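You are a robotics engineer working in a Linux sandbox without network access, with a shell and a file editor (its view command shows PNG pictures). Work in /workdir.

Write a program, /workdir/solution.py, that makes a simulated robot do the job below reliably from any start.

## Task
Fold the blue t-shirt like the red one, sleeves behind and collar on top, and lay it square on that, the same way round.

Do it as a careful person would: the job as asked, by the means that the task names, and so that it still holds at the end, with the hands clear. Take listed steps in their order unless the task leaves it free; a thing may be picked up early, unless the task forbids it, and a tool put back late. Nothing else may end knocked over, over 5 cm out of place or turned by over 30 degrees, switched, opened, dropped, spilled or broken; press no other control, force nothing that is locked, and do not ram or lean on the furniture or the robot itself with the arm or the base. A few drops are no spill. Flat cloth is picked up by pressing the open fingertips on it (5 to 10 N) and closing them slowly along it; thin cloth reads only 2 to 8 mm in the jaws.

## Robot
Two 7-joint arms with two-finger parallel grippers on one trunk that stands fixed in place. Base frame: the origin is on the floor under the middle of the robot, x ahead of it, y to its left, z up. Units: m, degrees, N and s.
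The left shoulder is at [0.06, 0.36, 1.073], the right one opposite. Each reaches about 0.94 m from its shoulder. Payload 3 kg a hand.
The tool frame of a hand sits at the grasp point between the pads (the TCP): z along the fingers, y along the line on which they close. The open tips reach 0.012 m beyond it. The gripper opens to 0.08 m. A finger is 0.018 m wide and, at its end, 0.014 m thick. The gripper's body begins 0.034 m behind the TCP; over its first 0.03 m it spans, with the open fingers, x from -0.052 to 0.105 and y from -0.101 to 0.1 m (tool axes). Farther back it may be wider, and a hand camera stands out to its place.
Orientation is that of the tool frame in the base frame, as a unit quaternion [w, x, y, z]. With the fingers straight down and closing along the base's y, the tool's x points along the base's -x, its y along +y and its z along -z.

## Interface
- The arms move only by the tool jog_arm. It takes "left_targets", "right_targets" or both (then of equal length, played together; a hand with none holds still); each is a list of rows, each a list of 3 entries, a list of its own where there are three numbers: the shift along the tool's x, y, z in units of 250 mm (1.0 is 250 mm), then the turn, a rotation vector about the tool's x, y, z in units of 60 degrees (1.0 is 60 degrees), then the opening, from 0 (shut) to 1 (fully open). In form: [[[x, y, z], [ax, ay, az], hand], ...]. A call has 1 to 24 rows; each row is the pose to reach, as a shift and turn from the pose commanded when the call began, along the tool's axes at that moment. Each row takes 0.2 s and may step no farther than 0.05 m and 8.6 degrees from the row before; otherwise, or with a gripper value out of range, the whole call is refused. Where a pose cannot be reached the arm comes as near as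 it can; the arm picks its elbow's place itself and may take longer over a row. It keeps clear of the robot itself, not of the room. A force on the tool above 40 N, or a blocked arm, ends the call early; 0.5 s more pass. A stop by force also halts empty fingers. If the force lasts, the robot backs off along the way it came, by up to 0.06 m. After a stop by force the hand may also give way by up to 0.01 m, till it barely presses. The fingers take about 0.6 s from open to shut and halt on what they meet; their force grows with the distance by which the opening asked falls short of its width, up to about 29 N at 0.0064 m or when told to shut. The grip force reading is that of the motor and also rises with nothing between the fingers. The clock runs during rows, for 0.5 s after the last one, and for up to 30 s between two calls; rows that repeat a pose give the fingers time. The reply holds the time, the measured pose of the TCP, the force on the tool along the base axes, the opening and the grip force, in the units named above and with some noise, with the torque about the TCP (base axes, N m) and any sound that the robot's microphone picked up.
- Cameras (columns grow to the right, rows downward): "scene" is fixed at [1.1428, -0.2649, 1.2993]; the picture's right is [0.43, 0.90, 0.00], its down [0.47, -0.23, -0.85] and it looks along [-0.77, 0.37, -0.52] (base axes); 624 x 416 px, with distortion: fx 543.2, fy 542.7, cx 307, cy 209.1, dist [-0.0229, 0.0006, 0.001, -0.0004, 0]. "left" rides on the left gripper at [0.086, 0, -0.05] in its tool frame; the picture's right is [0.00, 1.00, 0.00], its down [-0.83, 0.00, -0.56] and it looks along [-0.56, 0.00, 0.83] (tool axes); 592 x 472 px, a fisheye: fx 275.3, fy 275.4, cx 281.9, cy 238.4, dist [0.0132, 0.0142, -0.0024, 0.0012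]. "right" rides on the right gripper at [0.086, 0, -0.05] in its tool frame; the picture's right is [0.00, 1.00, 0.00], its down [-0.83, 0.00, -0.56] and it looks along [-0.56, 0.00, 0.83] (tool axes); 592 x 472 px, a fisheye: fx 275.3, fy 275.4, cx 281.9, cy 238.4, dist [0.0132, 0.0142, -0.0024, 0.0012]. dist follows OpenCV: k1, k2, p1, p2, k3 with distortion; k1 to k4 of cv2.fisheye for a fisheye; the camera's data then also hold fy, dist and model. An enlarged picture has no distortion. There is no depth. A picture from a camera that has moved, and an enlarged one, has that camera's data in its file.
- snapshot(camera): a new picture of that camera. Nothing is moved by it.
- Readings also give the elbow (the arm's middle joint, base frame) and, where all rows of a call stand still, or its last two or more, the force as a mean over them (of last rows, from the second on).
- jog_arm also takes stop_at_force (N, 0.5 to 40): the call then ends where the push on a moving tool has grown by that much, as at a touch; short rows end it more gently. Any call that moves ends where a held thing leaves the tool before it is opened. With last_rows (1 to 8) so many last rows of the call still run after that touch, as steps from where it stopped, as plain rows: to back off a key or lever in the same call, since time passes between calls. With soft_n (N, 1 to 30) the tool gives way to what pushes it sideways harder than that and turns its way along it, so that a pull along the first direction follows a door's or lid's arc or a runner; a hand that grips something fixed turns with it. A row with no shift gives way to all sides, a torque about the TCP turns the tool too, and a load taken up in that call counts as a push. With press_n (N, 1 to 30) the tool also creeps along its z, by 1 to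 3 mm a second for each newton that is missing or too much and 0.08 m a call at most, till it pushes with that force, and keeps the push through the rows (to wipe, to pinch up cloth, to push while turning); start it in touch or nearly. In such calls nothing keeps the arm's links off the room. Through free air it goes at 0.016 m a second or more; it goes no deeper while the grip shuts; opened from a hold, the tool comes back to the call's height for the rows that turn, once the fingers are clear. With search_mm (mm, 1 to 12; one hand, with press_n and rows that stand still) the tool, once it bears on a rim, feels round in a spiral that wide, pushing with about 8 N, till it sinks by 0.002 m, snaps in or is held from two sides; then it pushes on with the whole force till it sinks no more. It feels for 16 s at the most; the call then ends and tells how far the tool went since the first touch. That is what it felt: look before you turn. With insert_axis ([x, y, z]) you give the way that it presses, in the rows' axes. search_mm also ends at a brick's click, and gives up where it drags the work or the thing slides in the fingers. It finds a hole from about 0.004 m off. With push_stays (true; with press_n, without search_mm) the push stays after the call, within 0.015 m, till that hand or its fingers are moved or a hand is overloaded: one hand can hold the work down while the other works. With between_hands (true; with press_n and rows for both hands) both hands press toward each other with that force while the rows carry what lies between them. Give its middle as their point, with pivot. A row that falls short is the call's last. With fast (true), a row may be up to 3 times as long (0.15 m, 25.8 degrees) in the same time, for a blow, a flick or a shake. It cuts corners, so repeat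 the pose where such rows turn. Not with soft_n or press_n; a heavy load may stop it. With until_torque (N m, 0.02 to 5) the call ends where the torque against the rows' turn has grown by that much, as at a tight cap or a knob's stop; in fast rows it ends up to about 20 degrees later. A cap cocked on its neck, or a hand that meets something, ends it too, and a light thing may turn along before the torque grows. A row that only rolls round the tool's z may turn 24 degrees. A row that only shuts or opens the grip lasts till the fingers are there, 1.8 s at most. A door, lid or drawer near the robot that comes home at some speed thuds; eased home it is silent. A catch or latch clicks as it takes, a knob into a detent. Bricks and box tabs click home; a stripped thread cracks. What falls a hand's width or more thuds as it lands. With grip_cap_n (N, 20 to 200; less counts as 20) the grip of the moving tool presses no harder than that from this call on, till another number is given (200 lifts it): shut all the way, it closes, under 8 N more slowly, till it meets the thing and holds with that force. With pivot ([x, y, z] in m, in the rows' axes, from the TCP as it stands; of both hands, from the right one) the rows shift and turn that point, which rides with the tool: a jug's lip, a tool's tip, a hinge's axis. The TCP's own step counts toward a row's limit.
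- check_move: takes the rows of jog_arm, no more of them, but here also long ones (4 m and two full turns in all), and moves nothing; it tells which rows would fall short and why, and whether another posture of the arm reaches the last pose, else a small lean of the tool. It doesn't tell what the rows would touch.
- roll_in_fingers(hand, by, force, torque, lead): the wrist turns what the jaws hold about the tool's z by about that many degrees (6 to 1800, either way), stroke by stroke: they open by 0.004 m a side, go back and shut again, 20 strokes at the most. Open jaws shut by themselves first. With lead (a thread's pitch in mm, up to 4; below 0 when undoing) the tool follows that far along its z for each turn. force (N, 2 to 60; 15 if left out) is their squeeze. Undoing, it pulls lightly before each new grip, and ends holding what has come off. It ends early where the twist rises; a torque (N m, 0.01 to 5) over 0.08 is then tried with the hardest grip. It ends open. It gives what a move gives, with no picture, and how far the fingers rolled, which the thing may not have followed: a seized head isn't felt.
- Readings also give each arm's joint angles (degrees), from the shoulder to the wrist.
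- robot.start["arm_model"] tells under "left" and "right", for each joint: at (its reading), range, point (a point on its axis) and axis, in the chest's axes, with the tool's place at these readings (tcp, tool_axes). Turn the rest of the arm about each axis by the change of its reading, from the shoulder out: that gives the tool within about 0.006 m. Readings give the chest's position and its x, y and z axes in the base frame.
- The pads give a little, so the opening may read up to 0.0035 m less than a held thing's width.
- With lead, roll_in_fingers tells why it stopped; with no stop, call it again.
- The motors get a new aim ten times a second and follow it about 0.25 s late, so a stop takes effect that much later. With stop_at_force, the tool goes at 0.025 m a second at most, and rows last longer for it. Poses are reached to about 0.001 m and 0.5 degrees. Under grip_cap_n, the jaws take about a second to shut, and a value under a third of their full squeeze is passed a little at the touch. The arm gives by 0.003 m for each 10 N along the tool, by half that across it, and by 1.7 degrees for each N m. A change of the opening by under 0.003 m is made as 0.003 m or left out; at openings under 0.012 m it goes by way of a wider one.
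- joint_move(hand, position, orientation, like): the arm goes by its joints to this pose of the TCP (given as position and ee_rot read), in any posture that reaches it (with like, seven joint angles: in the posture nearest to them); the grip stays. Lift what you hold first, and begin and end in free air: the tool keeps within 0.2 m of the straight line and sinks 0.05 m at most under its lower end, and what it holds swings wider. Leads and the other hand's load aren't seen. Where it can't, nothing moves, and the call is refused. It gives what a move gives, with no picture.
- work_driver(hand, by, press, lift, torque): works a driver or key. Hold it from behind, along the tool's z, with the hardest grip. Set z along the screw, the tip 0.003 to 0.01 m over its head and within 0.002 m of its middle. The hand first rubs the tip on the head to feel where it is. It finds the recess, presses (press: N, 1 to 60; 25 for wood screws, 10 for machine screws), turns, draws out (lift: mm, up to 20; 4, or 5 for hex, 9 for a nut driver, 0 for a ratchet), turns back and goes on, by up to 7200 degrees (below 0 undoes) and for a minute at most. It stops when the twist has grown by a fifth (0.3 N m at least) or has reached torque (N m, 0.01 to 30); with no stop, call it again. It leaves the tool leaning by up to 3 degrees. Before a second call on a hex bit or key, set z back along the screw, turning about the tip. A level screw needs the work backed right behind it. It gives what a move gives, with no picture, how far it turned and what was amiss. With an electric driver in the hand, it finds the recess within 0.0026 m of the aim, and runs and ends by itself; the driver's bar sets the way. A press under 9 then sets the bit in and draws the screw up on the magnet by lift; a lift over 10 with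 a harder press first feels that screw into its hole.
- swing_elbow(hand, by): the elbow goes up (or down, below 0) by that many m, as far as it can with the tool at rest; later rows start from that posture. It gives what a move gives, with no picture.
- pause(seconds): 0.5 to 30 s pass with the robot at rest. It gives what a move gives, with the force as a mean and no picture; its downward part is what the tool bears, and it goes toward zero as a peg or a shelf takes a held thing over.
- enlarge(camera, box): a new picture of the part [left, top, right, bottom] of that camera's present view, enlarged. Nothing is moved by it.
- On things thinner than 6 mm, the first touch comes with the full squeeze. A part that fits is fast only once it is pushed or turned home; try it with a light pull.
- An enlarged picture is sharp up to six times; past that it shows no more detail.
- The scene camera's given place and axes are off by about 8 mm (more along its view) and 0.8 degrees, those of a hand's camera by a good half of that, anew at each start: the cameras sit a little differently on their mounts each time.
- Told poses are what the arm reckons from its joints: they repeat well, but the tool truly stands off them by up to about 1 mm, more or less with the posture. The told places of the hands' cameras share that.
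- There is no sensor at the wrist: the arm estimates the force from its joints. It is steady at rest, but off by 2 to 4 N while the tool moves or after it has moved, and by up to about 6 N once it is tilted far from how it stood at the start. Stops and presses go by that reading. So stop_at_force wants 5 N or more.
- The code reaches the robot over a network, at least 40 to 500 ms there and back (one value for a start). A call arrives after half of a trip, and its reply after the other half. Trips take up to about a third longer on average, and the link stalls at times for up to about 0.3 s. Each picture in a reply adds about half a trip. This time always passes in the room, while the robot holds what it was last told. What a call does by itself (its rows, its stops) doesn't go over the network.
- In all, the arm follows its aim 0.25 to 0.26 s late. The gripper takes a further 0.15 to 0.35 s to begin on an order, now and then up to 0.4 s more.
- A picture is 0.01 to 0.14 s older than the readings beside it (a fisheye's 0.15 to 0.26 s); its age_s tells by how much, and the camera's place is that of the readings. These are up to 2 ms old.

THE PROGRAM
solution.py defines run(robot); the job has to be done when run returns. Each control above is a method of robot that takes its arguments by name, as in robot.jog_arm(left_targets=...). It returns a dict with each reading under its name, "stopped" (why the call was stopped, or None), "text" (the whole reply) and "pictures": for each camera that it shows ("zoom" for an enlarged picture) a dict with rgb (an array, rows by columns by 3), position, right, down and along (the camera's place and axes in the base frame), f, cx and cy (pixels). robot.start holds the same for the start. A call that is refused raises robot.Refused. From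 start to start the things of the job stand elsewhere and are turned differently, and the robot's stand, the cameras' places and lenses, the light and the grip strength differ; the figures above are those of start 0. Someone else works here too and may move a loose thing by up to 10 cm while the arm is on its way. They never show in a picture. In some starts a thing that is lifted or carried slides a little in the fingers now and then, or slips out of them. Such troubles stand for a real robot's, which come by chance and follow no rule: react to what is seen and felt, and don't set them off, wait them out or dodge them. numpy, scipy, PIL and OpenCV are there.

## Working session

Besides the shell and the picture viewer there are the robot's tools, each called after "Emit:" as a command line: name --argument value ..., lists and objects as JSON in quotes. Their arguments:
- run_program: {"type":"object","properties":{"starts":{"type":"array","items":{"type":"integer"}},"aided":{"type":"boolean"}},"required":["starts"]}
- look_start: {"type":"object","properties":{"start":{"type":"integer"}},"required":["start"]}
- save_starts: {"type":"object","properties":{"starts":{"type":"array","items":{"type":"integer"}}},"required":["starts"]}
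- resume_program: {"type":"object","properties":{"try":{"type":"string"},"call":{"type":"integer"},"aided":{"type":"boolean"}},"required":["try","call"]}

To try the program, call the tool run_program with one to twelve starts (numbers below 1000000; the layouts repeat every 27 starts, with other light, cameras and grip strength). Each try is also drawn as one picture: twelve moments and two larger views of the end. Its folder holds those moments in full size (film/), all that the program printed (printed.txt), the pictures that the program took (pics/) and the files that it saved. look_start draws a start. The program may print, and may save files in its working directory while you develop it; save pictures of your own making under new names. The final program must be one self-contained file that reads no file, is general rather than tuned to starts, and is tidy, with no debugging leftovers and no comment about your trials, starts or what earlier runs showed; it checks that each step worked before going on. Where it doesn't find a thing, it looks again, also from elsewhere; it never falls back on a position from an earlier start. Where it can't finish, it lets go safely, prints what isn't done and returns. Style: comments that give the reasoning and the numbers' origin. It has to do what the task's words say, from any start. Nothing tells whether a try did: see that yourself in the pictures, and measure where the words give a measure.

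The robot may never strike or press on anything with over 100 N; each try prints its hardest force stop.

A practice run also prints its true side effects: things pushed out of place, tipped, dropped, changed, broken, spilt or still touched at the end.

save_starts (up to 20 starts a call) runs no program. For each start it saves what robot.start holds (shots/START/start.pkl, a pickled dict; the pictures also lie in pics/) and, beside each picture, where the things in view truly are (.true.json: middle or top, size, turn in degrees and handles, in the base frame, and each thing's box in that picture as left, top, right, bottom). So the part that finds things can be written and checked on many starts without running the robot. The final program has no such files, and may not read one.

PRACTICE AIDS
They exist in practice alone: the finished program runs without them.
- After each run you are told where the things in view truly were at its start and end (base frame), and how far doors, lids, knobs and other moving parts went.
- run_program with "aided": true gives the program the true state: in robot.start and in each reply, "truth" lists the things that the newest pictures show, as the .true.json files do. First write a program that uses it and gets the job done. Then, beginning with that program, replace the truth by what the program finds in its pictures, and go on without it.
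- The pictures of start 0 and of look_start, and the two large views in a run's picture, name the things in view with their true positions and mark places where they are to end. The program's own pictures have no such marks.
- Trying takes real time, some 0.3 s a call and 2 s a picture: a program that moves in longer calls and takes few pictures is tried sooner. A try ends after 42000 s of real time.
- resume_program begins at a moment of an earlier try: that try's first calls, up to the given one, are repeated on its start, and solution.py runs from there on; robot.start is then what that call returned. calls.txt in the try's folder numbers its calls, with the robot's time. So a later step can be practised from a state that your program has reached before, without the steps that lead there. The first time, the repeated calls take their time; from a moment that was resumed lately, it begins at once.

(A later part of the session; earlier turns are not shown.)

```bash
cd /workdir && sed -n 1,420p src/e_steps.py
```

```text
# ---------------------------------------------------------------- the job

HELD = 0.001           # empty jaws read 0, the mere edge of a single layer 0.0018
ONE_PART = 0.002       # one sleeve or corner, held firmly, reads 0.0022 to 0.0038
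TWO_PARTS = 0.0042     # two parts of the shirt read 0.0044 and more
AJAR = 0.014           # a pinch of cloth is thinner than this: wider jaws were stopped on their way
FULL_DROP = 0.465      # held by a sleeve or a corner of the hem, the shirt hangs longer than this
ATTEMPTS = 2           # after a mishap the shirt is spread anew, and not every spreading comes out flat
GENTLY = 0.008         # a row's step near things: a force stop comes 0.25 s late and adds 3 N for each mm
HOPELESS = 2 * FEASIBLE    # the costs keep a margin, so a doubtful pinch is tried before the shirt is undone
PRESS = 8              # N on the finger tips while they gather cloth


def shifted(station, offset=0.0, grip=None):
    return {h: q._replace(p=q.p + offset, grip=q.grip if grip is None else grip) for h, q in station.items()}


class Folder:
    def __init__(self, robot):
        self.arms = Arms(robot)
        self.level = None          # the table's height as far as it is known
        self.planner = None
        self.places = None         # where to spread and where to halve
        self.shift = None          # how the pile has yet to be slid for stacking
        self.shirt = None          # where the shirt was last seen or put
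        self.lay = None            # (frame, front up?) of its last lay, to tell its sleeves apart
        self.pinched = []          # spots on the shirt where a spreading was begun
        self.alarmed = False       # whether the last look before a pinch found the shirt moved
        self.parcel = False        # whether the shirt lies neatly on the pile, and hides it
        self.home = None           # where the pile belongs, while it is slid aside

    # ------------------------------------------------------------ free moves and looks

    def rest(self, hand):
        """A place beside the work, near the hand's own shoulder."""
        return Pose(at(SHOULDER[hand][:2] + 0.37 * unit(35 * SIGN[hand]), self.level + 0.36), 0, 0, 0, 1.0)

    def reach_out(self, hands):
        """Begin close work from a known posture, whatever the moves before have made of the elbows."""
        for hand in sorted(hands, key=lambda h: SIGN[h] * self.arms.position(h)[1]):     # the inner one first
            self.arms.unwind(hand, np.array([0.68, 0.42 * SIGN[hand], self.level + 0.33]))

    def risen(self, hands):
        """Poses over the hands' own that clear all that lies on the table.

        Rising brings the wrists level with the shoulders, so they go ahead till they are 0.37 from both.
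        """
        poses = {h: self.arms.pose(h) for h in hands}
        offsets = np.array([q.p - HAND_LENGTH * self.arms.rotation(h)[:, 2] - shoulder
                            for h, q in poses.items() for shoulder in SHOULDER.values()])
        ahead = (np.sqrt(np.maximum(0.37**2 - offsets[:, 1]**2, 0)) - offsets[:, 0]).max(initial=0)
        return {h: q._replace(p=at(q.p + (ahead, 0, 0), max(q.p[2], self.level + CHAIR))) for h, q in poses.items()}

    def travel(self, goal):
        """Empty hands go up, across and down to their poses."""
        arms, clear = self.arms, self.level + CHAIR
        low = [h for h, q in goal.items() if q.p[2] < clear]
        near = {}
        for h, q in goal.items():
            # Two hands finish turning while they are still well apart.
            apart = 0.05 * at(unit(bearing(q.p - goal[OTHER[h]].p)), 0) if len(goal) == 2 else 0
            near[h] = q._replace(p=at(q.p, clear) + apart) if h in low else q
        for attempt in range(2):
            try:
                arms.move([self.risen(goal), near], step=0.08, turn=18, resumes=1)
                if low:
                    arms.move([goal], step=GENTLY, resumes=1)
                if attempt == 0 and len(low) == 2 and any(map(arms.is_wound, low)):
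                    raise Failed('an arm is wound up')
                return
            except Failed:
                if attempt == 1:
                    raise
                self.part_arms()
                self.reach_out(low)

    def part_arms(self):
        """Take both arms back to their sides, elbows up."""
        for hand in sorted(HANDS, key=lambda h: -self.arms.position(h)[2]):
            self.arms.move([self.risen([hand]), {hand: self.rest(hand)}], step=0.08, turn=18, slack=np.inf)
            self.arms.raise_elbows([hand])

    def viewpoint(self, hand, xy, height):
        """Cost and pose for a hand's camera to be over a spot, or as nearly as the arm allows."""
        ways = []
        now, inward = self.arms.pose(hand), SHOULDER[hand][:2] - xy
        for yaw in bearing(-inward) + np.arange(0, 360, 45):
            for back in np.arange(0, 0.3, 0.03):
                # Leaning back by 18 degrees, the camera sees as far before the fingers as behind itself.
                eye = at(xy + back * unit(bearing(inward)), self.level + height)
                lean = np.clip(-18 + np.degrees(np.arctan2((xy - eye[:2]) @ unit(yaw), height)), -35, 15)
                rot = orient(yaw, lean)
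                p = eye - rot @ CAMERA
                cost = strain(hand, p, yaw, arm_shape(hand, p, rot)[0] + 0.01) + back / 0.1
                ways.append((cost + abs(wrap(yaw - now.yaw)) / 300 + abs(wrap(yaw - bearing(-inward))) / 300,
                             Pose(p, yaw, lean, 0, 1.0)))
        return min(ways, key=lambda way: way[0])

    def look(self, xy, height=0.42):
        """A picture from above a spot, by the hand that gets there best; the other stands aside."""
        views = {h: self.viewpoint(h, xy, height) for h in HANDS}
        hand = min(HANDS, key=lambda h: views[h][0] + np.linalg.norm(xy - SHOULDER[h][:2]))
        self.travel({hand: views[hand][1], OTHER[hand]: self.rest(OTHER[hand])})
        self.arms.pause(0.5)                  # pictures are a quarter of a second old
        return self.arms.picture(hand)

    def search(self, colour, name, near=None):
        """Find a thing by its colour: from where the hands are, then from higher up on either side."""
        arms = self.arms
        heights = np.arange(0.6, 0.92, 0.01) if self.level is None else self.level + np.arange(-0.03, 0.09, 0.01)
        for side in (None, 0.0, -0.3, 0.3):
            if side is not None:
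                high = {h: Pose(np.array([0.45, side + 0.22 * SIGN[h], 1.25]), 0, -15, 0, 1.0) for h in HANDS}
                arms.move([high], step=0.08, turn=18, slack=np.inf)
            place = locate([arms.picture(c) for c in ('scene',) + HANDS], colour, heights, near)
            if place is not None:
                return place
        raise Failed(f'the {name} shirt was not found')

    def press(self, hands, force, gap):
        """Let the finger tips creep down over a gap, about 3 mm a row, till they bear on something.

        The force reads up to 4 N wrong, so what it reads in the air is taken as zero; as moving can add
        as much again, only two thirds of the push and a standstill count as a touch.
        Returns the push to ask for.
        """
        arms = self.arms
        zero = {h: np.clip(arms.reply[h + '_force'][2], -3, 4) for h in hands}
        push = float(force + np.mean(list(zero.values())))
        for call in range(12):
            before = {h: arms.position(h)[2] for h in hands}
            arms.stay({h: [arms.grip[h]] * (4 if call else 2 + int(gap / 0.003)) for h in hands}, press_n=push)
            if all(arms.reply[h + '_force'][2] > (zero[h] + 2 * push) / 3 and before[h] - arms.position(h)[2] < 0.003
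                   for h in hands):
                return push
        raise Failed('the fingers met nothing')

    def feel(self, spot, highest):
        """The height of what lies at a spot, by touch. Pictures can be 0.03 out, so begin well above it."""
        hand = min(HANDS, key=lambda h: np.linalg.norm(spot - SHOULDER[h][:2]))
        over = Pose(at(spot, highest + TIP), bearing(spot - SHOULDER[hand][:2]), 0, 0, 0.5)
        self.travel({hand: over, OTHER[hand]: self.rest(OTHER[hand])})
        # A light push creeps slowly enough for a hard top; pushing on from it proves the touch.
        for gap in (0.06, 0):
            self.press([hand], 6, gap)
        return self.arms.position(hand)[2] - TIP

    def calibrate(self, spot):
        """Pinching a cuff wants 3 mm: find the cameras' mounting errors, turning both hands every way."""
        arms, pics = self.arms, {h: [] for h in HANDS}
        middle = np.array([0.5, np.clip(spot[1], -0.15, 0.15), self.level + 0.22])
        for yaw, lean, ahead in ((-60, -5, 0), (-60, -50, -0.06), (0, -20, 0.1), (60, -50, -0.06), (60, -5, 0)):
            arms.move([{h: Pose(middle + (ahead, 0.22 * SIGN[h], 0), yaw - 20 * SIGN[h], lean, 0, 1.0)
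                        for h in HANDS}], step=0.08, turn=18, slack=np.inf)
            arms.pause(0.5)
            for hand in HANDS:
                pics[hand].append(arms.picture(hand))
        arms.mounts = {h: mount_error(pics[h]) for h in HANDS}
        print('mounts', [(m[:3] * 1000).round(1).tolist() + np.degrees(m[3:]).round(2).tolist() for m in arms.mounts.values()])

    def survey(self):
        """Find shirt, table and pile, feel their heights and share out the table."""
        arms = self.arms
        heap = self.search(is_blue, 'blue')
        self.level, self.shirt = heap[2] - 0.012, heap[:2]     # a heap's outline is about so high
        red = self.search(is_red, 'red', heap)
        things = np.array([heap[:2], red[:2]])
        self.calibrate(things.mean(0))
        apart = 0.2 * unit(wrap(2 * bearing(red - heap), 180) / 2)
        self.travel({h: self.viewpoint(h, things.mean(0) + SIGN[h] * apart, 0.52)[1] for h in HANDS})
        pics = [arms.picture(h) for h in HANDS]
        self.level = self.feel(bare_spot(find_table(pics, self.level, things), things), self.level + 0.07)
        table = find_table(pics, self.level, things)

        pic = self.look(red[:2], 0.36)
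        top = self.feel(find_pile(pic, red, self.level + 2 * PARCEL).frame.origin, self.level + 0.11)
        if top < self.level + PARCEL / 2:
            raise Failed('the pile is not where it was seen')
        self.planner = Planner(table, find_pile(pic, red, top))
        self.share_table()

    def share_table(self):
        self.shift = self.planner.pile_shift()
        self.places = self.planner.place_to_spread()[1], self.planner.place_to_halve(self.shift)[1]

    def look_at_pile(self):
        """Someone may have moved the pile: measure it again, and if so share out the table anew."""
        before = self.planner.pile
        pic = self.look(before.frame.origin, 0.36)
        pile = track_pile([pic], before)
        if pile is not before:
            pic = self.look(pile.frame.origin, 0.36)
        with suppress(Failed):                # the blue shirt may spoil its outline
            if self.parcel:                   # its sides are too soft to tell the pile's heading
                middle = find_pile(pic, pile.frame.origin, pile.top + PARCEL, is_blue).frame.origin
                pile = pile._replace(frame=Frame(middle, pile.frame.angle))
            else:
                pile = find_pile(pic, pile.frame.origin, pile.top)
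        self.planner.pile = pile
        if np.linalg.norm(pile.frame.origin - before.frame.origin) > 0.025:
            self.share_table()

    def slide_pile(self, shift, slant):
        """Push the pile by (ahead, left, turn); it slides as a whole, with about 1 N."""
        arms, planner = self.arms, self.planner
        _, hand, (start, end) = planner.pushing(shift, slant)
        self.travel({OTHER[hand]: self.rest(OTHER[hand])})
        self.reach_out([hand])
        self.travel({hand: start})
        if np.linalg.norm(arms.position(hand) - start.p) > 0.006:
            raise Failed('the foot of the pile is out of reach')
        arms.move([{hand: end}], step=0.015, slack=np.inf)
        now, way = arms.pose(hand), at(unit(bearing(end.p - start.p)), 0)
        done = max(1 - (end.p - now.p) @ way / np.linalg.norm(shift[:2]), 0)
        planner.pile = planner.slid(shift * (done, done, done > 0))
        arms.move([{hand: now._replace(p=now.p - 0.025 * way)}], slack=np.inf)

    def return_pile(self):
        """Put the pile back where it stood, if it was slid aside."""
        if self.home is None:
            return
        for pushes in range(4):
            self.look_at_pile()
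            shift = self.planner.shift_to(self.home)
            if abs(shift[1]) < 0.025 or pushes == 3:
                break
            self.slide_pile(shift, SLANT)
        if not self.parcel:
            self.share_table()
        if np.linalg.norm(self.planner.pile.frame.origin - self.home) > 0.045:
            raise Failed('the pile did not go back to its place')
        self.home = None

    # ------------------------------------------------------------ taking and leaving cloth

    def take(self, station, opening, outline=None, radius=0.2, least=HELD):
        """Pinch up lying cloth with one hand or both; 'least' is the width of a good hold.

        From just above, the cameras make sure that the shirt still has its outline.
        """
        arms, hands = self.arms, list(station)
        hover = shifted(station, 0.08 * UP, opening)
        if len(hands) == 2:
            self.reach_out(hands)
        self.travel({h: hover.get(h) or self.rest(h) for h in HANDS})
        arms.raise_elbows(hands)
        # Folds that stand tall seem to move with the viewpoint, so a second alarm in a row isn't believed.
        self.alarmed = outline is not None and not self.alarmed and not all(
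            lies_as_before(arms.picture(h), outline, self.level + LAYER, station[h].p[:2], radius) for h in hands)
        if self.alarmed:
            raise Moved('the shirt has been moved')
        for attempt in range(3):
            arms.move([shifted({h: station[h] for h in hands}, 0.007 * UP, opening)], step=GENTLY, slack=0.008)
            push = self.press(hands, PRESS + attempt, 0.007)
            arms.stay({h: [opening / 2, 0] for h in hands}, press_n=push)
            hands = [h for h in hands if not (least if attempt < 2 else HELD) <= arms.width(h) < AJAR]
            if not hands:
                return
            arms.stay({h: [opening] for h in hands})
            arms.move([shifted({h: station[h] for h in hands}, 0.025 * UP, opening)])
        raise Failed('the fingers got no cloth')

    def check_hold(self, hands=HANDS):
        for hand in hands:
            if self.arms.width(hand) < HELD:
                raise Failed(f'the {hand} hand has lost the shirt')

    def release(self, opening):
        """Open, draw the fingers straight back out of the cloth, and rise."""
        arms = self.arms
        arms.stay({h: [opening] for h in HANDS})
        arms.raise_elbows()
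        out = {h: arms.pose(h)._replace(p=arms.position(h) - 0.05 * arms.rotation(h)[:, 2]) for h in HANDS}
        up = {h: q._replace(p=q.p + at(0.02 * unit(bearing(q.p - out[OTHER[h]].p)), 0.07)) for h, q in out.items()}
        arms.move([out, up], slack=np.inf)

    def carry_and_lay(self, stations):
        """Take the line that the hands hold up and over to a stroke's first station."""
        arms = self.arms
        ends, goal = (np.array([s[h].p[:2] for h in HANDS]) for s in ({h: arms.pose(h) for h in HANDS}, stations[0]))
        height = stations[0]['left'].p[2]
        lift = self.planner.pair(ends, self.level + 0.12)[1]
        arms.move([lift, *self.planner.carry(ends, goal, height + 0.01), stations[0]], ease=True)
        self.check_hold()

    def put_down(self):
        """After a mishap: set down whatever is held on a free part of the table, and clear the hands."""
        arms, planner = self.arms, self.planner
        if self.level is None:                # nothing has been approached yet
            return
        now = {h: arms.pose(h) for h in HANDS if arms.grip[h] == 0 and arms.width(h) >= HELD}
        if now and max(q.p[2] for q in now.values()) > self.level + 0.14:
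            # One hand is enough for that; the shirt is left trailing from the corner that it holds.
            middle = self.places[1].world((0.11, 0))
            hand = min(now, key=lambda h: np.linalg.norm(middle - SHOULDER[h][:2]))
            arms.stay({OTHER[hand]: [1]})
            self.travel({OTHER[hand]: self.rest(OTHER[hand])})
            arms.raise_elbows()
            taken = [planner.pile.frame.origin] + [self.home] * (self.home is not None)
            self.shirt, self.lay = bare_spot(planner.table, taken, [hand]), None
            inward = unit(bearing(SHOULDER[hand][:2] - self.shirt))
            for p in (at(self.shirt - 0.07 * inward, self.level + 0.52), at(self.shirt + 0.12 * inward, self.level + 0.06)):
                pose = planner.postures(hand, p, easy_yaw(hand, p), 0, 0, False)[1][0]
                arms.move([{hand: pose}], ease=True, slack=np.inf)
        arms.stay({h: [max(arms.grip[h], 0.5)] for h in HANDS})
        self.part_arms()

    # ------------------------------------------------------------ 1. spreading

    def find_shirt(self):
        """The outline of the shirt, however it lies."""
        for attempt in range(3):
            view = TopView(self.look(self.shirt, 0.48 if self.pinched else 0.36),
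                           Frame(self.shirt, 0), self.level + LAYER, 0.4)
            if view.area(is_blue(view.rgb)) < 0.01:
                self.shirt = self.search(is_blue, 'blue')[:2]
                continue
            outline = shirt_shape(view)[1]
            seen_from, self.shirt = self.shirt, outline.mean(0)
            if np.linalg.norm(self.shirt - seen_from) < 0.05 or attempt == 2:
                return outline
        raise Failed('the blue shirt was not found')

    def take_cuff(self):
        """Pinch the corner that is most like a sleeve's tip; returns the hand that has it."""
        planner, pile = self.planner, self.planner.pile
        outline = self.find_shirt()
        # No deeper into a corner than 0.011: other folds may lie over the sleeve.
        spots = [(misfit, at(spot, self.level + LAYER), inward) for misfit, tip, inward in find_corners(outline)
                 if planner.table.outside(spot := tip + 0.011 * unit(inward), corner=0.08) < -0.01]
        # On the pile the fingers must keep away from the edges, or they take the red shirt along.
        on_pile = pile.outside(self.shirt) < -0.03
        spots += [(10 - 20 * on_pile, at(self.shirt, pile.top + 0.05), pile.frame.angle)]
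        ways = []
        for misfit, spot, inward in spots:
            again = sum(np.linalg.norm(spot - before) < 0.015 for before in self.pinched)
            for hand in HANDS:
                # The shirt comes to lie front up if each hand has the sleeve of its own side.
                if self.lay:
                    wrong = (SIGN[hand] * self.lay[0].local(spot)[1] > 0) != self.lay[1]
                else:
                    wrong = hand == 'right'
                for turn in (0, 20, -20, 40, -40, 180):
                    cost, poses, _ = planner.postures(hand, spot + TIP * UP, inward + turn, 0, 0, True)
                    if cost[0] < 1.5:
                        ways.append((misfit + cost[0] + 2 * wrong + abs(turn) / 90 + 1.5 * again, hand, poses[0], spot))
        if not ways:
            raise Failed('no corner of the shirt is in reach')
        _, hand, pose, spot = min(ways, key=lambda way: way[0])
        self.pinched.append(spot)
        self.take({hand: pose}, 0.6, outline if spot[2] < pile.top else None, 0.05)
        return hand

    def hang(self, holder):
        """Hold the shirt up, its lowest corner 0.18 over the table; returns the point that it hangs from."""
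        arms = self.arms
        now = arms.pose(holder)
        hook = Pose(np.array([0.49, 0.1 * SIGN[holder], self.level + 0.69]), -57 * SIGN[holder], 0, 0, 0.0)
        straight_up = now._replace(p=at(now.p, max(now.p[2], self.level + 0.3)),
                                   yaw=now.yaw + wrap(hook.yaw - now.yaw) / 3)
        arms.move([{holder: straight_up}, {holder: hook}], ease=True)
        self.check_hold([holder])
        return arms.position(holder)

    def side_pose(self, tip, heading, distance):
        """A level hand, its camera below, that points at a tip from some distance."""
        return Pose(tip - at(distance * unit(heading), 0), heading, 88, 0, 1.0)

    def look_at_tips(self, taker, hook):
        """The lowest tip of the hanging shirt and, if it hangs by a sleeve, the other sleeve's tip (or None)."""
        pics = []
        for heading in (92, 80, 104, 116):    # as wide a spread of views as the arm allows
            pose = self.side_pose(hook - 0.48 * UP, -SIGN[taker] * heading, 0.31)
            self.arms.move([{taker: pose}], step=0.07, turn=16, slack=0.06)
            pics.append(self.arms.picture(taker))
        tips = hanging_tips(pics, hook)
        print('tips', [((t - hook).round(3).tolist(), np.linalg.norm(t - hook).round(3).item()) for t in tips])
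        # From a sleeve's tip the hem's far corner hangs lowest, and the other sleeve ends about 0.02 short
        # of it. From a corner of the hem, the second tip is the collar's, and ends 0.04 short.
        reach = [np.linalg.norm(tip - hook) for tip in tips]
        if len(tips) > 1 and reach[1] > SPAN - 0.02 and reach[0] - reach[1] < 0.034:
            return tips[0], tips[1]
        return tips[0] if tips else None, None

    def turn_holder(self, holder, by):
        """Turn the hanging shirt, which follows to within 5 degrees; returns how far the wrist allowed."""
        now = self.arms.pose(holder)
        twist = wrap(now.yaw - easy_yaw(holder, now.p))
        by = np.clip(wrap(twist + by), 10 - WRIST_RANGE, WRIST_RANGE - 10) - twist
        self.arms.move([{holder: now._replace(yaw=now.yaw + by)}], ease=True)
        self.check_hold([holder])
        return by

    def take_hanging_tip(self, holder, hook):
        """The free hand takes the other sleeve's tip, or else the lowest; returns whether it has the sleeve."""
        arms, taker, s = self.arms, OTHER[holder], SIGN[holder]
        turns = [40, -85, -45]                # the gap between sleeve and hem shows from few sides only
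        misses = 0
        self.reach_out([taker])
        while misses < 3:
            lowest, sleeve = self.look_at_tips(taker, hook)
            if sleeve is None and turns and (lowest is None or np.linalg.norm(lowest - hook) > FULL_DROP):
                self.turn_holder(holder, s * turns.pop(0))
                continue
            if lowest is None:
                break
            tip = lowest
            if sleeve is not None:
                # Turn the sleeve towards the taker, so that the hem hangs behind it; after a miss more exactly so.
                by, leeway = wrap(-50 * s - bearing(sleeve - hook)), 50 - 25 * misses
                behind = wrap(-80 * s - bearing(sleeve - lowest), by)
                by = self.turn_holder(holder, np.clip(by, behind - leeway, behind + leeway))
                tip = hook + Rotation.from_euler('z', by, degrees=True).apply(sleeve - hook)
            before, on = (self.side_pose(tip + 0.02 * UP, 100 * s, d) for d in (0.12, -0.011))
            arms.move([{taker: before}])
            arms.move([{taker: on}], step=0.03, slack=0.01)
            arms.stay({taker: [0]})
            good = ONE_PART <= arms.width(taker) < TWO_PARTS
            if arms.width(taker) >= HELD and (good or misses == 2):
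```

```bash
cd /workdir && sed -n 420,545p src/e_steps.py
```

```text
            if arms.width(taker) >= HELD and (good or misses == 2):
                return sleeve is not None and good
            misses += 1
            arms.stay({taker: [1]})
            arms.move([{taker: before}])
        raise Failed('no tip of the hanging shirt was caught')

    def swing_level(self, goal, span):
        """The taut, upright line between the hands swings level about its middle."""
        start = {h: self.arms.pose(h) for h in HANDS}
        swing = []
        for f in (0.25, 0.5, 0.75):
            places = {h: (1 - f) * start[h].p + f * goal[h].p for h in HANDS}
            half = places['left'] - places['right']
            half *= (span - 0.015) / 2 / np.linalg.norm(half)
            swing.append({h: Pose(sum(places.values()) / 2 + SIGN[h] * half, a.yaw + f * wrap(b.yaw - a.yaw),
                                  a.lean + f * (b.lean - a.lean), a.roll + f * (b.roll - a.roll), 0.0)
                          for h, a, b in ((h, start[h], goal[h]) for h in HANDS)})
        self.arms.move(swing + [goal], ease=True)
        self.check_hold()

    def spread(self):
        """From a heap to the shirt lying front up."""
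        arms = self.arms
        holder = self.take_cuff()
        for hand_overs in range(4):
            by_sleeves = self.take_hanging_tip(holder, self.hang(holder))
            # The shirt's weight keeps it taut between the hands, so their distance is the span to keep.
            span = np.linalg.norm(arms.position('left') - arms.position('right')) - 0.012
            if by_sleeves or hand_overs == 3:
                break
            # Hung by its lowest tip in turn, the shirt soon hangs by a sleeve.
            ends = np.array([[0.48, span / 2 - 0.02], [0.48, 0.02 - span / 2]])
            self.swing_level(self.planner.pair(ends, self.level + 0.6)[1], span)
            arms.stay({holder: [1]})
            arms.move([{holder: self.rest(holder)}], step=0.07, turn=16)
            arms.pause(1.5)                   # it swings
            holder = OTHER[holder]
        frame = self.places[0]
        stations = self.planner.spreading(frame, span)[1]
        self.swing_level(stations[0], span)
        arms.move(stations[1:], slack=0.03)
        self.check_hold()
        self.release(0.5)
        self.shirt, self.lay = frame.world((-0.1, 0)), (frame.moved(-0.1), True)

    # ------------------------------------------------------------ 2. halving

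    def halve(self):
        """From the spread shirt to the doubled one."""
        planner, guess = self.planner, self.lay[0]
        self.look_at_pile()
        frame, outline = measure_spread(self.look(guess.origin), guess, planner.table)
        cost, station = planner.pinching(frame.world([(0, HALF_HOLD), (0, -HALF_HOLD)]))
        if cost > HOPELESS:
            raise Failed('the middle of the spread shirt is out of reach')
        self.take(station, 0.42, outline)
        frame = self.places[1]
        stations = planner.halving(frame)[1]
        self.carry_and_lay(stations)
        self.arms.raise_elbows()              # meanwhile the shirt stops swinging
        self.arms.move(stations[1:], step=0.03)
        self.release(0.3)
        self.shirt, self.lay = frame.world((0.11, 0)), (frame.moved(0.11), True)

    # ------------------------------------------------------------ 3. stacking

    def stack(self):
        """From the doubled shirt to the parcel on the pile."""
        arms, planner, guess = self.arms, self.planner, self.lay[0]
        self.look_at_pile()
        frame, length, outline = measure_halved(self.look(guess.origin), guess, planner.table)
        if self.shift.any():
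            self.home = planner.pile.frame.origin if self.home is None else self.home
            self.slide_pile(self.shift, 0)
            self.shift = np.zeros(3)
            self.look_at_pile()
        _, side, order, ends = planner.side_hold(frame, planner.stacking_costs(), length)
        cost, station = planner.pinching(ends, 2)
        if cost > HOPELESS:
            raise Failed('the side of the doubled shirt is out of reach')
        self.take(station, 0.65, outline, least=TWO_PARTS)     # both halves have to be in the jaws
        self.carry_and_lay(planner.stacking(side, order, length)[1])
        planner.pile = track_pile([arms.picture(h) for h in HANDS], planner.pile)
        stations = planner.stacking(side, order, length)[1]
        arms.move(stations[:4], step=0.03)
        arms.move(stations[4:], step=0.03)
        self.release(0.35)
        self.shirt, self.lay = planner.pile.frame.origin, None

    def check(self):
        self.shirt = self.planner.pile.frame.origin
        if measure_parcel(self.look(self.shirt), self.planner.pile) > 1:
            raise Failed('the parcel is not neat')
        self.parcel = True


def run(robot):
    folder = Folder(robot)
    steps = [folder.survey, folder.spread, folder.halve, folder.stack, folder.check, folder.return_pile]
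    stage = 0
    for _ in range(ATTEMPTS):
        try:
            while stage < len(steps):
                steps[stage]()
                stage += 1
            print('The blue shirt lies folded on the red one.')
            return
        except (Failed, ValueError, IndexError) as trouble:    # the last two: a picture that makes no sense
            print(f'Mishap in the step "{steps[stage].__name__}": {trouble}.')
            if isinstance(trouble, FaceDown):
                folder.lay = folder.lay[0], False
            # However the shirt lies now, spreading it again makes a clean beginning.
            if not folder.parcel and not isinstance(trouble, Moved):
                stage = min(stage, 1)
            with suppress(Failed, robot.Refused):
                folder.put_down()
                if stage == 1:
                    folder.return_pile()
    print('Not done:', 'the pile is not back in its place.' if folder.parcel
          else 'the blue shirt does not lie neatly folded on the red one.')
```

```bash
cd /workdir && cat src/b_vision.py
```

```text
# ---------------------------------------------------------------- pictures

def project(pic, points):
    """Pixel columns and rows of points, and whether the camera has them in free view."""
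    d = points - pic['position']
    x, y, z = d @ pic['right'], d @ pic['down'], d @ pic['along']
    k = pic['dist']
    if pic.get('model') == 'fisheye':
        r = np.hypot(x, y) + 1e-9
        t = np.arctan2(r, z)
        seen = t < 1.02                       # the lens's image circle
        g = t * (1 + k[0] * t**2 + k[1] * t**4 + k[2] * t**6 + k[3] * t**8) / r
        u, v = x * g, y * g
    else:
        u, v = x / np.maximum(z, 0.02), y / np.maximum(z, 0.02)
        r2 = u * u + v * v
        seen = (z > 0.02) & (r2 < 1.2)
        g = 1 + k[0] * r2 + k[1] * r2**2 + k[4] * r2**3
        u, v = (u * g + 2 * k[2] * u * v + k[3] * (r2 + 2 * u * u),
                v * g + k[2] * (r2 + 2 * v * v) + 2 * k[3] * u * v)
    col, row = pic['cx'] + pic['f'] * u, pic['cy'] + pic.get('fy', pic['f']) * v
    rows, cols = pic['rgb'].shape[:2]
    seen &= (col > 0) & (col < cols - 1) & (row > 0) & (row < rows - 1)
    if 'tool' in pic:
        # Where does the line of sight cross the plane of the fingers' near faces?
        tcp, rot, width = pic['tool']
        eye, ray = (pic['position'] - tcp) @ rot, d @ rot
        s = (0.012 - eye[0]) / np.minimum(ray[..., 0], -1e-6)
        side, depth = np.abs(eye[1] + s * ray[..., 1]), eye[2] + s * ray[..., 2]
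        seen &= (depth > -0.02) & ~((depth < TIP + 0.008) & (side > width / 2 - 0.012))
    return col, row, seen


def sample(pic, points):
    """The picture's colours at a grid of points; black where they can't be seen."""
    col, row, seen = project(pic, points)
    rgb = cv2.remap(pic['rgb'], col.astype('f4'), row.astype('f4'), cv2.INTER_LINEAR)
    rgb[~seen] = 0
    return rgb, seen


def camera_axes(pic):
    return np.array([pic['right'], pic['down'], pic['along']])


def remounted(pic, error):
    """The picture with its camera shifted (error[:3]) and turned (error[3:], radians) in its own axes."""
    axes = camera_axes(pic)
    right, down, along = Rotation.from_rotvec(error[3:]).as_matrix().T @ axes
    return dict(pic, position=pic['position'] + error[:3] @ axes, right=right, down=down, along=along)


def landmarks(pic):
    """Lines of sight (in the camera's axes) and descriptors of a hand camera's view of the room."""
    points, marks = cv2.SIFT_create(1500, contrastThreshold=0.02).detectAndCompute(
        cv2.cvtColor(pic['rgb'], cv2.COLOR_RGB2GRAY), None)
    if len(points) < 10:
        return np.zeros((0, 3)), None
    lens = np.array([[pic['f'], 0, pic['cx']], [0, pic['fy'], pic['cy']], [0, 0, 1]])
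    pixels = np.array([[p.pt for p in points]]) - 0.25         # SIFT's enlarged first octave adds this
    rays = np.c_[cv2.fisheye.undistortPoints(pixels, lens, np.array(pic['dist']))[0], np.ones(len(points))]
    rays /= np.linalg.norm(rays, axis=1, keepdims=True)
    free = project(pic, pic['position'] + rays @ camera_axes(pic))[2]
    return rays[free], marks[free]


def mount_error(pics):
    """How a hand's camera is off its told place, from pictures of the room at rest.

    Two lines of sight to the same landmark must cross; the error is fitted so that they do.
    """
    views = [(pic, *landmarks(pic)) for pic in pics]
    pairs = []
    for (p, rays_p, marks_p), (q, rays_q, marks_q) in combinations([v for v in views if len(v[1]) >= 10], 2):
        matches = [a for a, b in cv2.BFMatcher().knnMatch(marks_p, marks_q, k=2) if a.distance < 0.75 * b.distance]
        pairs.append((p, q, rays_p[[m.queryIdx for m in matches]], rays_q[[m.trainIdx for m in matches]]))

    def misses(error):
        angles = [np.zeros(0)]
        for p, q, a, b in pairs:
            p, q = remounted(p, error), remounted(q, error)
            base, a, b = q['position'] - p['position'], a @ camera_axes(p), b @ camera_axes(q)
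            normals = np.c_[np.cross(base, a), np.cross(base, b)]
            angles.append((normals[:, :3] * b).sum(1) / (np.linalg.norm(normals, axis=1) + 1e-9))
        return np.concatenate(angles)

    error, usual = np.zeros(6), np.repeat([0.005, 0.01], 3)    # the mounts' stated scatter
    likely = np.abs(misses(error)) < 0.05
    for noise in (0.01, 0.003, 0.0015):                        # down to 0.4 pixels
        error = least_squares(lambda e: np.r_[misses(e)[likely] / noise, e / usual], error,
                              loss='cauchy', x_scale=0.005).x
    return error if (np.abs(error) < 4 * usual).all() else np.zeros(6)


def channels(rgb):
    # Ratios of channels hold in any light; the 8 keeps dark grain from making colours.
    return np.moveaxis(rgb.astype('f4') + 8, -1, 0)


def is_blue(rgb):
    r, g, b = channels(rgb)
    return (b > 1.25 * r) & (b > 1.05 * g)


def is_red(rgb):
    r, g, b = channels(rgb)
    return (r > 1.5 * g) & (b > 0.75 * g)


def disc_kernel(radius):
    return cv2.getStructuringElement(cv2.MORPH_ELLIPSE, (2 * radius + 1,) * 2)


def grown(mask, radius):
    return cv2.dilate(mask.astype('u1'), disc_kernel(radius)) > 0


def shrunk(mask, radius):
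    return cv2.erode(mask.astype('u1'), disc_kernel(radius)) > 0


def opened(mask, radius):
    """The mask without its specks and threads."""
    return grown(shrunk(mask, radius), radius)


def main_blob(mask, close=2):
    """The largest patch of a mask with its holes filled, and its outline."""
    mask = opened(shrunk(grown(mask, close), close), 1).astype('u1')
    outlines, _ = cv2.findContours(mask, cv2.RETR_EXTERNAL, cv2.CHAIN_APPROX_NONE)
    if not outlines:
        raise Failed('the shirt is not in the picture')
    outline = max(outlines, key=cv2.contourArea)
    blob = cv2.drawContours(np.zeros_like(mask), [outline], -1, 1, -1)
    return blob > 0, outline[:, 0]


class TopView:
    """A picture redrawn as a map of the level plane at height z around a frame."""

    def __init__(self, pic, frame, z, half, step=0.001):
        self.frame, self.step = frame, step
        ticks = np.arange(-half, half, step)
        self.local = np.stack(np.meshgrid(ticks, ticks), -1)
        self.xy = frame.world(self.local)
        self.rgb, self.seen = sample(pic, np.dstack([self.xy, np.full(self.xy.shape[:2], z)]))

    def blob(self, mask):
        """The main patch of a mask, and its outline in the base frame."""
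        blob, outline = main_blob(mask)
        return blob, self.xy[outline[:, 1], outline[:, 0]]

    def area(self, mask):
        return mask.sum() * self.step**2


def locate(pics, colour, heights, near=None):
    """The hand-sized patch of a colour on which two or more cameras agree, or None."""
    best, place = 0.25, None
    for z in heights:
        views = [TopView(p, Frame(np.array([0.6, 0.0]), 0), z, 0.9, 0.01) for p in pics]
        votes = sum(colour(v.rgb) * 1.0 for v in views)
        against = sum((v.seen & ~colour(v.rgb)) * 1.0 for v in views)
        score = cv2.GaussianBlur(np.clip(votes - 1, 0, 2) - 0.5 * (votes > 0) * (against > 0), (0, 0), 6)
        xy = views[0].xy
        if near is not None:
            score *= np.linalg.norm(xy - near[:2], axis=-1) < 0.55
        i = np.unravel_index(score.argmax(), score.shape)
        if score[i] > best:
            best, place = score[i], at(xy[i], z)
    return place


def best_rectangle(score):
    """Angle, centre and half sides (in cells) of the rectangle round the middle with the highest sum."""
    mid, best = len(score) // 2, None
    for angle in np.arange(-45, 45, 1.0):
        turned = cv2.warpAffine(score, cv2.getRotationMatrix2D((mid, mid), angle, 1), score.shape)
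        lo, hi = np.full(2, mid - 15), np.full(2, mid + 15)
        for axis in (0, 1) * 3:               # move each pair of sides to its best place in turn
            band = turned[lo[1]:hi[1]].sum(0) if axis == 0 else turned[:, lo[0]:hi[0]].sum(1)
            total = np.r_[0, np.cumsum(band)]
            lo[axis], hi[axis] = total[:mid].argmin(), mid + total[mid:].argmax()
        value = total[hi[1]] - total[lo[1]]
        if best is None or value > best[0]:
            best = value, angle, (lo + hi - 1) / 2 - mid, (hi - lo) / 2
    return best[1:]


def find_table(pics, z, things):
    """The table top: a rectangle round the things, coloured unlike what lies beyond it.

    Floor and wood are alike, and differ from camera to camera, so each picture's own colours
    within and beyond the rectangle are counted, and the rectangle is fitted to them anew.
    """
    frame, step = Frame(np.mean(things, 0), 0), 0.005
    views = [TopView(p, frame, z, 0.9, step) for p in pics]
    xy = views[0].xy
    near = np.min([np.linalg.norm(xy - t, axis=-1) for t in things], 0)
    # The pile may lie at the very edge; only the stretch between the things is sure to be table.
    between = Frame(frame.origin, bearing(things[0] - things[1]))
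    within = Slab(between, np.array([np.linalg.norm(things[0] - things[1]) / 2, 0.13]), z).outside(xy) < 0
    beyond = near > 0.5
    for _ in range(4):
        score = np.full(near.shape, -0.05, 'f4')
        for view in views:
            cloth = grown(is_red(view.rgb) | is_blue(view.rgb), 5) & (near < 0.22)
            seen = shrunk(view.seen, 2) & ~cloth
            r, g, b = np.log(channels(cv2.blur(view.rgb, (3, 3))))
            tone = np.clip(np.dstack([(r - g) * 50 + 8, (g - b) * 25 + 8, g * 8 - 16]), 0, 31).astype(int)
            odds = []
            for part in (within, beyond):
                counts = np.histogramdd(tone[part & seen], [np.arange(33)] * 3)[0]
                counts = gaussian_filter(counts, (0.7, 0.7, 1.5)) / max(counts.sum(), 1)
                odds.append(np.log(counts[tuple(np.moveaxis(tone, -1, 0))] + 1e-4))
            score += seen * np.clip(odds[0] - odds[1] - 0.5, -1.5, 1) + 0.5 * cloth
        angle, centre, half = best_rectangle(score)
        table = Slab(Frame(frame.origin, angle).moved(*centre * step), half * step, z)
        within, beyond = table.outside(xy) < -0.02, table.outside(xy) > 0.02
    return table._replace(half=table.half - 0.006)             # its rim shows too


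def edge_line(outline, frame, side, start, end):
    """Offset (at ahead = 0) and slope of a shape's left (+1) or right (-1) edge over a stretch."""
    p = frame.local(outline)
    cuts = np.arange(start, end, 0.004)
    rim = [(a, side * (side * p[m, 1]).max()) for a in cuts if (m := np.abs(p[:, 0] - a) < 0.002).any()]
    if len(rim) < 0.7 * len(cuts):
        raise Failed('an edge of the shirt is missing')
    a, b = np.array(rim).T
    i, j = np.triu_indices(len(a), len(a) // 4)
    slope = np.median((b[j] - b[i]) / (a[j] - a[i]))     # medians pass over folds and sleeves
    return float(np.median(b - slope * a)), float(slope)


def find_pile(pic, near, top, colour=is_red):
    """The rectangle of the pile's top shirt, 'ahead' towards its collar."""
    # Its edges are rounded: the outline lies 15 mm below the top.
    view = TopView(pic, Frame(near[:2], 0), top - 0.015, 0.24)
    blob, outline = view.blob(colour(view.rgb))
    centre, size, angle = cv2.minAreaRect(outline.astype('f4'))
    if not 0.14 < min(size) <= max(size) < 0.3 or view.area(blob) < 0.8 * size[0] * size[1]:
        raise Failed('the pile is not in full view')
    frame = Frame(np.array(centre), angle + 90 * (size[1] > size[0]))
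    # The fold is a full straight edge; of the collar only two points reach the rectangle's end.
    ahead = frame.local(view.xy[blob])[:, 0]
    if (ahead > max(size) / 2 - 0.015).sum() > (ahead < 0.015 - max(size) / 2).sum():
        frame = frame.moved(0, turn=180)
    (left, a), (right, b) = (edge_line(outline, frame, s, -0.08, 0.08) for s in (1, -1))
    frame = frame.moved(0, (left + right) / 2, np.degrees((a + b) / 2))
    return Slab(frame._replace(angle=wrap(frame.angle)), np.array([max(size), left - right]) / 2, top)


def shirt_shape(view):
    """The blue shirt with its print: mask, outline, and the print's middle or None."""
    blue, red = is_blue(view.rgb), is_red(view.rgb)
    r, g, b = channels(view.rgb)
    # The print lies within the shirt's hull. It is much more saturated than wood, except in
    # an overexposed picture, where it still makes a hole or a narrow bay in the cloth.
    within = cv2.fillConvexPoly(np.zeros(blue.shape, 'u1'), cv2.convexHull(main_blob(blue, 4)[1]), 1) > 0
    cloth = blue | within & (g > 1.1 * r)     # with the print's green leaf
    warm = within & ~cloth & ~grown(red, 2) & (r > 1.2 * b)
    vivid = opened(warm & (b / r < 0.72 * np.median((b / r)[view.seen & ~within & ~red])), 3)
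    orange, middle = vivid | opened(warm & main_blob(cloth & within, 20)[0], 3), None
    if orange.any() and view.area(disc := main_blob(orange)[0]) > 0.3 * np.pi / 4 * DISC**2:
        vivid, middle = vivid | disc, fit_disc(view, disc)
    return *view.blob(cloth | grown(vivid, 4) & within), middle


def fit_disc(view, orange):
    """Middle of the print, of which a part may be folded away."""
    rim = view.blob(orange)[1]
    centre = rim.mean(0)
    for tolerance in (0.02, 0.01, 0.006, 0.004, 0.004):
        d = rim - centre
        r = np.linalg.norm(d, axis=1)
        on = r > np.percentile(r, 75) - tolerance      # a cut-off side lies inside the circle
        # The last row holds the radius loosely to the known one.
        terms = np.r_[np.c_[d[on] / r[on, None], np.ones(on.sum())], [[0, 0, 4]]]
        centre = centre + np.linalg.lstsq(terms, np.r_[r[on], 4 * DISC / 2], rcond=None)[0][:2]
    return centre


def find_corners(outline):
    """Corners of a lying shirt as (misfit, tip, direction into the cloth), likely cuff tips first."""
    if cv2.contourArea(outline.astype('f4'), True) < 0:
        outline = outline[::-1]
    arm = 16                                  # outline points lie about 1 mm apart
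    back, on = outline - np.roll(outline, arm, 0), np.roll(outline, -arm, 0) - outline
    turn = wrap(np.degrees(np.arctan2(on[:, 1], on[:, 0]) - np.arctan2(back[:, 1], back[:, 0])))
    turn = gaussian_filter(turn, 1.5, mode='wrap')
    corners = np.flatnonzero((turn > 45) & (turn == maximum_filter(turn, 2 * arm, mode='wrap')))
    middle = outline.mean(0)
    reach = np.linalg.norm(outline - middle, axis=1)
    found = []
    for n, i in enumerate(corners):
        # A cuff is a straight edge of known length between two square corners.
        # The sleeve slants down, so its tip is the corner farther from the middle.
        # Failing a cuff, the corner that stands out farthest will do.
        misfit = 9 - 25 * reach[i]
        for j, way in ((corners[(n + 1) % len(corners)], 1), (corners[n - 1], -1)):
            if reach[j] < reach[i]:
                edge = outline[(i + way * np.arange(way * (j - i) % len(outline))) % len(outline)]
                chord = outline[j] - outline[i]
                bulge = np.abs((edge - outline[i]) @ unit(bearing(chord) + 90)).max()
                misfit = min(misfit, abs(np.linalg.norm(chord) - CUFF) / 0.01 + bulge / 0.005
                             + (abs(turn[i] - 85) + abs(turn[j] - 85)) / 45)
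        found.append((misfit, outline[i], bearing(on[i] - back[i])))
    return sorted(found, key=lambda corner: corner[0])


def grooves(view, blob):
    """How much darker than its surroundings each spot of a shirt is: seams and edges of folds."""
    shade = cv2.GaussianBlur(np.log(view.rgb.astype('f4').sum(-1) + 24), (0, 0), 1.2)
    return np.minimum(cv2.morphologyEx(shade, cv2.MORPH_BLACKHAT, disc_kernel(5)), 0.08) * shrunk(blob, 3)


def find_neck(view, blob, guess, within=0.05):
    """Lowest point of the collar's front seam, a dark arc, near a guess; or None.

    The view must have the shirt's axes and a step of 1 mm.
    """
    arc = np.zeros((141, 141), 'f4')          # the lowest 40 mm of the seam, which is 100 mm wide there
    cv2.ellipse(arc, (70 + 72, 70), (72, 56), 0, 117, 243, 1.0, 2)
    arc = cv2.GaussianBlur(arc, (0, 0), 1.5) - cv2.GaussianBlur(arc, (0, 0), 7)
    match = cv2.filter2D(grooves(view, blob), -1, arc / np.abs(arc).sum())
    match *= np.linalg.norm(view.xy - guess, axis=-1) < within
    if match.max() < 0.009:                   # the seam gives about 0.02
        return None
    return view.xy[np.unravel_index(match.argmax(), match.shape)]


def collar_on_top(view, blob, frame, ahead):
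    """Where in a frame the collar's seam is; it has to be near the frame's middle line, so far ahead."""
    neck = find_neck(view, blob, frame.world((ahead, 0)))
    if neck is None:
        raise Failed('the collar does not show')
    return frame.local(neck)


def flap_hides_front(pic, edge, z):
    """Whether the shoulders lie folded over the print, about the line across a frame's origin.

    Their edge then crosses the body, and they show the back of the collar, not its deep front seam.
    """
    view = TopView(pic, edge.moved(0, 0, 180), z, 0.3)
    blob = main_blob(is_blue(view.rgb))[0]
    below, across = np.moveaxis(view.local, -1, 0)
    lines = cv2.GaussianBlur(grooves(view, blob) * (np.abs(below - 0.095) < 0.055), (0, 0), sigmaX=1, sigmaY=4)
    darkest = np.median(lines.max(1)[np.abs(np.abs(across[:, 0]) - 0.095) < 0.035])
    # That edge gives 0.08, the weave and soft folds 0.04 at the most.
    return darkest > 0.058 and find_neck(view, blob, edge.world((-0.035, 0)), 0.035) is None


def measure_spread(pic, guess, table):
    """Frame of the spread shirt, its origin on the line to lift it by, and its outline."""
    view = TopView(pic, guess, table.top + LAYER, 0.34)
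    _, outline, disc = shirt_shape(view)
    # The side seams run straight from the armpits, just below the print, to the table's edge.
    frame = guess.moved(0.03) if disc is None else Frame(disc, guess.angle)
    sides, armpits, rim = [], [], frame.local(outline)
    for side in (1, -1):
        ends = [e for e in np.arange(-0.08, -0.16, -0.005)
                if table.outside(frame.world((e, side * BODY / 2))) < 0]
        offset, slope = edge_line(outline, frame, side, min(ends, default=-0.08), -0.03)
        sleeve = (side * (rim[:, 1] - offset - slope * rim[:, 0]) > 0.02) & (rim[:, 0] > -0.08)
        sides.append((offset, slope))
        armpits.append(rim[sleeve, 0].min(initial=1))
    (left, a), (right, b) = sides
    width = left - right - CREASE * (a - b)
    if abs(width - BODY) > 0.03 or abs(left + right) / 2 > 0.03 or abs(a - b) > 0.25 or max(armpits) > 0.08:
        raise Failed('the spread shirt does not lie flat')
    # The part above the sleeves' tips lies folded back, under the shirt or else over the print.
    if disc is None:
        frame = frame.moved(np.mean(armpits) + 0.006, (left + right) / 2, np.degrees((a + b) / 2))
    else:
        frame = frame.moved(0, (left + right) / 4, np.degrees((a + b) / 2))
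    rim = frame.local(outline)
    tops = [rim[np.abs(rim[:, 1] - y) < 0.005, 0].max(initial=0) for y in (HALF_HOLD, -HALF_HOLD)]
    if disc is None and not flap_hides_front(pic, frame.moved(np.mean(tops)), table.top + 2 * LAYER):
        raise FaceDown('the spread shirt shows its back')
    # Unfolded, the shoulders are 0.133 above the print where the hands go; keep the jaws clear of that flap.
    return frame.moved(-np.clip(0.133 - 2 * min(tops) + 0.027, CREASE, CREASE + 0.01)), outline


def measure_halved(pic, guess, table):
    """Frame of the doubled shirt, its origin in the middle of the fold, its length and outline."""
    view = TopView(pic, guess, table.top + 2 * LAYER, 0.36)
    blob, outline, disc = shirt_shape(view)
    if disc is None:
        raise FaceDown('the front of the doubled shirt does not show')
    back, slope = edge_line(outline, Frame(disc, guess.angle + 90), 1, -0.13, 0.13)
    frame = Frame(disc, guess.angle).moved(-back, 0, np.degrees(slope))
    neck = collar_on_top(view, blob, frame, back + NECK)
    rim = frame.local(outline)
    length = rim[np.abs(rim[:, 1]) < 0.1, 0].max()
    widths = [edge_line(outline, frame, side, 0.02, 0.14)[0] for side in (1, -1)]
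    print(f'doubled: {length:.3f} long, fold {back:.3f} below the print, collar at {neck.round(3)}')
    # Beyond these limits the hem would stick out, or the parcel be too long or lopsided.
    if back < CREASE - 0.015 or length > LENGTH + 0.014 or abs(neck[1]) > 0.022 or np.abs(widths).min() < 0.125:
        raise Failed('the doubled shirt is askew')
    # The top half's centre line runs through print and collar; go half way from the fold's normal to it.
    return frame.moved(0, 0, np.degrees(neck[1] / NECK) / 2), length, outline


def measure_parcel(pic, pile):
    """How far the parcel is from neat: the worst of its faults, as a share of what the task allows."""
    view = TopView(pic, pile.frame, pile.top + 0.02, 0.3)
    blob, outline, _ = shirt_shape(view)
    neck = collar_on_top(view, blob, pile.frame, pile.half[0] - 0.07)
    rim = pile.frame.local(outline)
    low, high = rim.min(0), rim.max(0)
    edges = np.r_[low + pile.half, high - pile.half]
    size = high - low - 2 * pile.half
    # Whatever reaches beyond the straight run of a side or of the fold sticks out.
    out = []
    for turn, axis in ((0, 0), (180, 0), (90, 1)):
        frame = pile.frame.moved(0, 0, turn)
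        offset, slope = edge_line(outline, frame, 1, 0.03 - pile.half[axis], pile.half[axis] - 0.03)
        p = frame.local(outline)
        out.append((p[:, 1] - offset - slope * p[:, 0]).max())
    filled = view.area(blob) / np.prod(high - low)
    off_centre = neck[1] - (low[1] + high[1]) / 2
    print(f'parcel: edges off by {edges.round(3)}, size by {size.round(3)}, collar by {off_centre:.3f},'
          f' sticks out by {max(out):.3f}, fills {filled:.2f} of its rectangle')
    return max(np.abs(np.r_[edges, size, off_centre]).max() / 0.025, max(out) / 0.015, (1 - filled) / 0.22)


def lies_as_before(pic, outline, z, spot, radius):
    """Whether the shirt around a spot still has the outline that was measured."""
    view = TopView(pic, Frame(spot, 0), z, radius, 0.002)
    cells = np.round((outline - view.xy[0, 0]) / view.step).astype('i4')
    was = cv2.fillPoly(np.zeros(view.seen.shape, 'u1'), [cells], 1)
    now = is_blue(view.rgb)
    gone, come = view.seen & ~now & shrunk(was, 6), now & ~grown(was, 6)
    # The print isn't blue: allow for its area where the view is large enough to hold it.
    allowed = 0.04 * view.area(view.seen)
    return view.area(come) < allowed and view.area(gone) < allowed + 1.3 * DISC**2 * (radius > 0.1)


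def track_pile(pics, pile):
    """The pile's place from pictures in which the hanging shirt hides part of it."""
    def fit(turn):
        views = [TopView(p, pile.frame.moved(0, 0, turn), pile.top - 0.015, 0.3, 0.003) for p in pics]
        # Red counts for the pile and bright table against it; cloth and shade tell nothing.
        score = sum(is_red(v.rgb) * 1.0 - (v.seen & ~is_red(v.rgb) & (v.rgb[..., 0] > 1.1 * v.rgb[..., 2]))
                    for v in views)
        box = tuple(int(n) | 1 for n in 2 * pile.half / 0.003)
        sums = cv2.blur(score.astype('f4'), box)
        i = np.unravel_index(sums.argmax(), sums.shape)
        return sums[i], turn, views[0].xy[i], sums[len(sums) // 2, len(sums) // 2]
    best, turn, centre, _ = max((fit(t) for t in range(-24, 25, 2)), key=lambda f: f[0])
    if np.linalg.norm(centre - pile.frame.origin) < 0.018 or fit(0)[3] > 0.85 * best or best < 0.3:
        return pile
    print('the pile has been moved')
    return pile._replace(frame=Frame(centre, pile.frame.angle + turn))


def lowest_tips(pic, hook):
    """Directions from the camera to the tips along the lower edge of a shirt that hangs from a point."""
    across = at(unit(bearing(hook - pic['position']) + 90), 0)
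    lateral, drop = np.arange(-0.2, 0.2, 0.002), np.arange(0.08, 0.6, 0.002)
    rgb, seen = sample(pic, hook + lateral[None, :, None] * across - drop[:, None, None] * UP)
    r, g, b = channels(rgb)
    # On its shady side the cloth is dark, and its rim as grey as the walls. Black things
    # in the room are so too: grey counts only within 0.01 of what is plainly blue.
    room = seen & (g > np.percentile(g[seen], 50)) & (g < 255) & (b < 1.5 * r)
    dark = seen & (r < 0.5 * np.percentile(r[seen], 75))
    blueness = cv2.blur(b, (3, 3)) / cv2.blur(r, (3, 3)) / np.median((b / r)[room])
    core = opened(dark & (blueness > 1.15), 1) | opened(seen & (blueness > 1.55), 2)
    blob, _ = main_blob(core | dark & (blueness > 0.93) & grown(core, 5), close=1)
    depth = np.where(blob, drop[:, None], 0).max(0)
    tips = []
    for i in find_peaks(gaussian_filter(depth, 0.7), height=0.2, prominence=0.005, distance=10)[0]:
        near = (np.abs(lateral - lateral[i]) < 0.014) & (np.abs(depth - depth[i]) < 0.004)
        ray = hook + lateral[near].mean() * across - depth[near].max() * UP - pic['position']
        tips.append(ray / np.linalg.norm(ray))
    return tips


def crossing(lines):
    """The point nearest to lines of sight (eye, direction), and the farthest that one of them passes from it."""
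    across = np.array([np.eye(3) - np.outer(ray, ray) for _, ray in lines])
    eyes = np.array([eye for eye, _ in lines])
    point = np.linalg.lstsq(across.sum(0), np.einsum('nij,nj->i', across, eyes), rcond=None)[0]
    return point, np.linalg.norm(np.einsum('nij,nj->ni', across, point - eyes), axis=1).max()


def hanging_tips(pics, hook):
    """The tips of a hanging shirt on which several pictures agree, from the lowest up."""
    sights = [[None] + [(pic['position'], ray) for ray in lowest_tips(pic, hook)] for pic in pics]
    found = []
    for choice in product(*sights):
        lines = [line for line in choice if line]
        if len(lines) >= 2:
            point, miss = crossing(lines)
            if miss < 0.003 * len(lines) and np.linalg.norm((point - hook)[:2]) < 0.14 and hook[2] - point[2] < 0.54:
                found.append((miss - len(lines), point, {id(line) for line in lines}))
    tips, used = [], set()
    for _, point, lines in sorted(found, key=lambda f: f[0]):
        if not lines & used and all(np.linalg.norm(point - tip) > 0.03 for tip in tips):
            tips.append(point)
            used |= lines
    return sorted(tips, key=lambda tip: tip[2])
```

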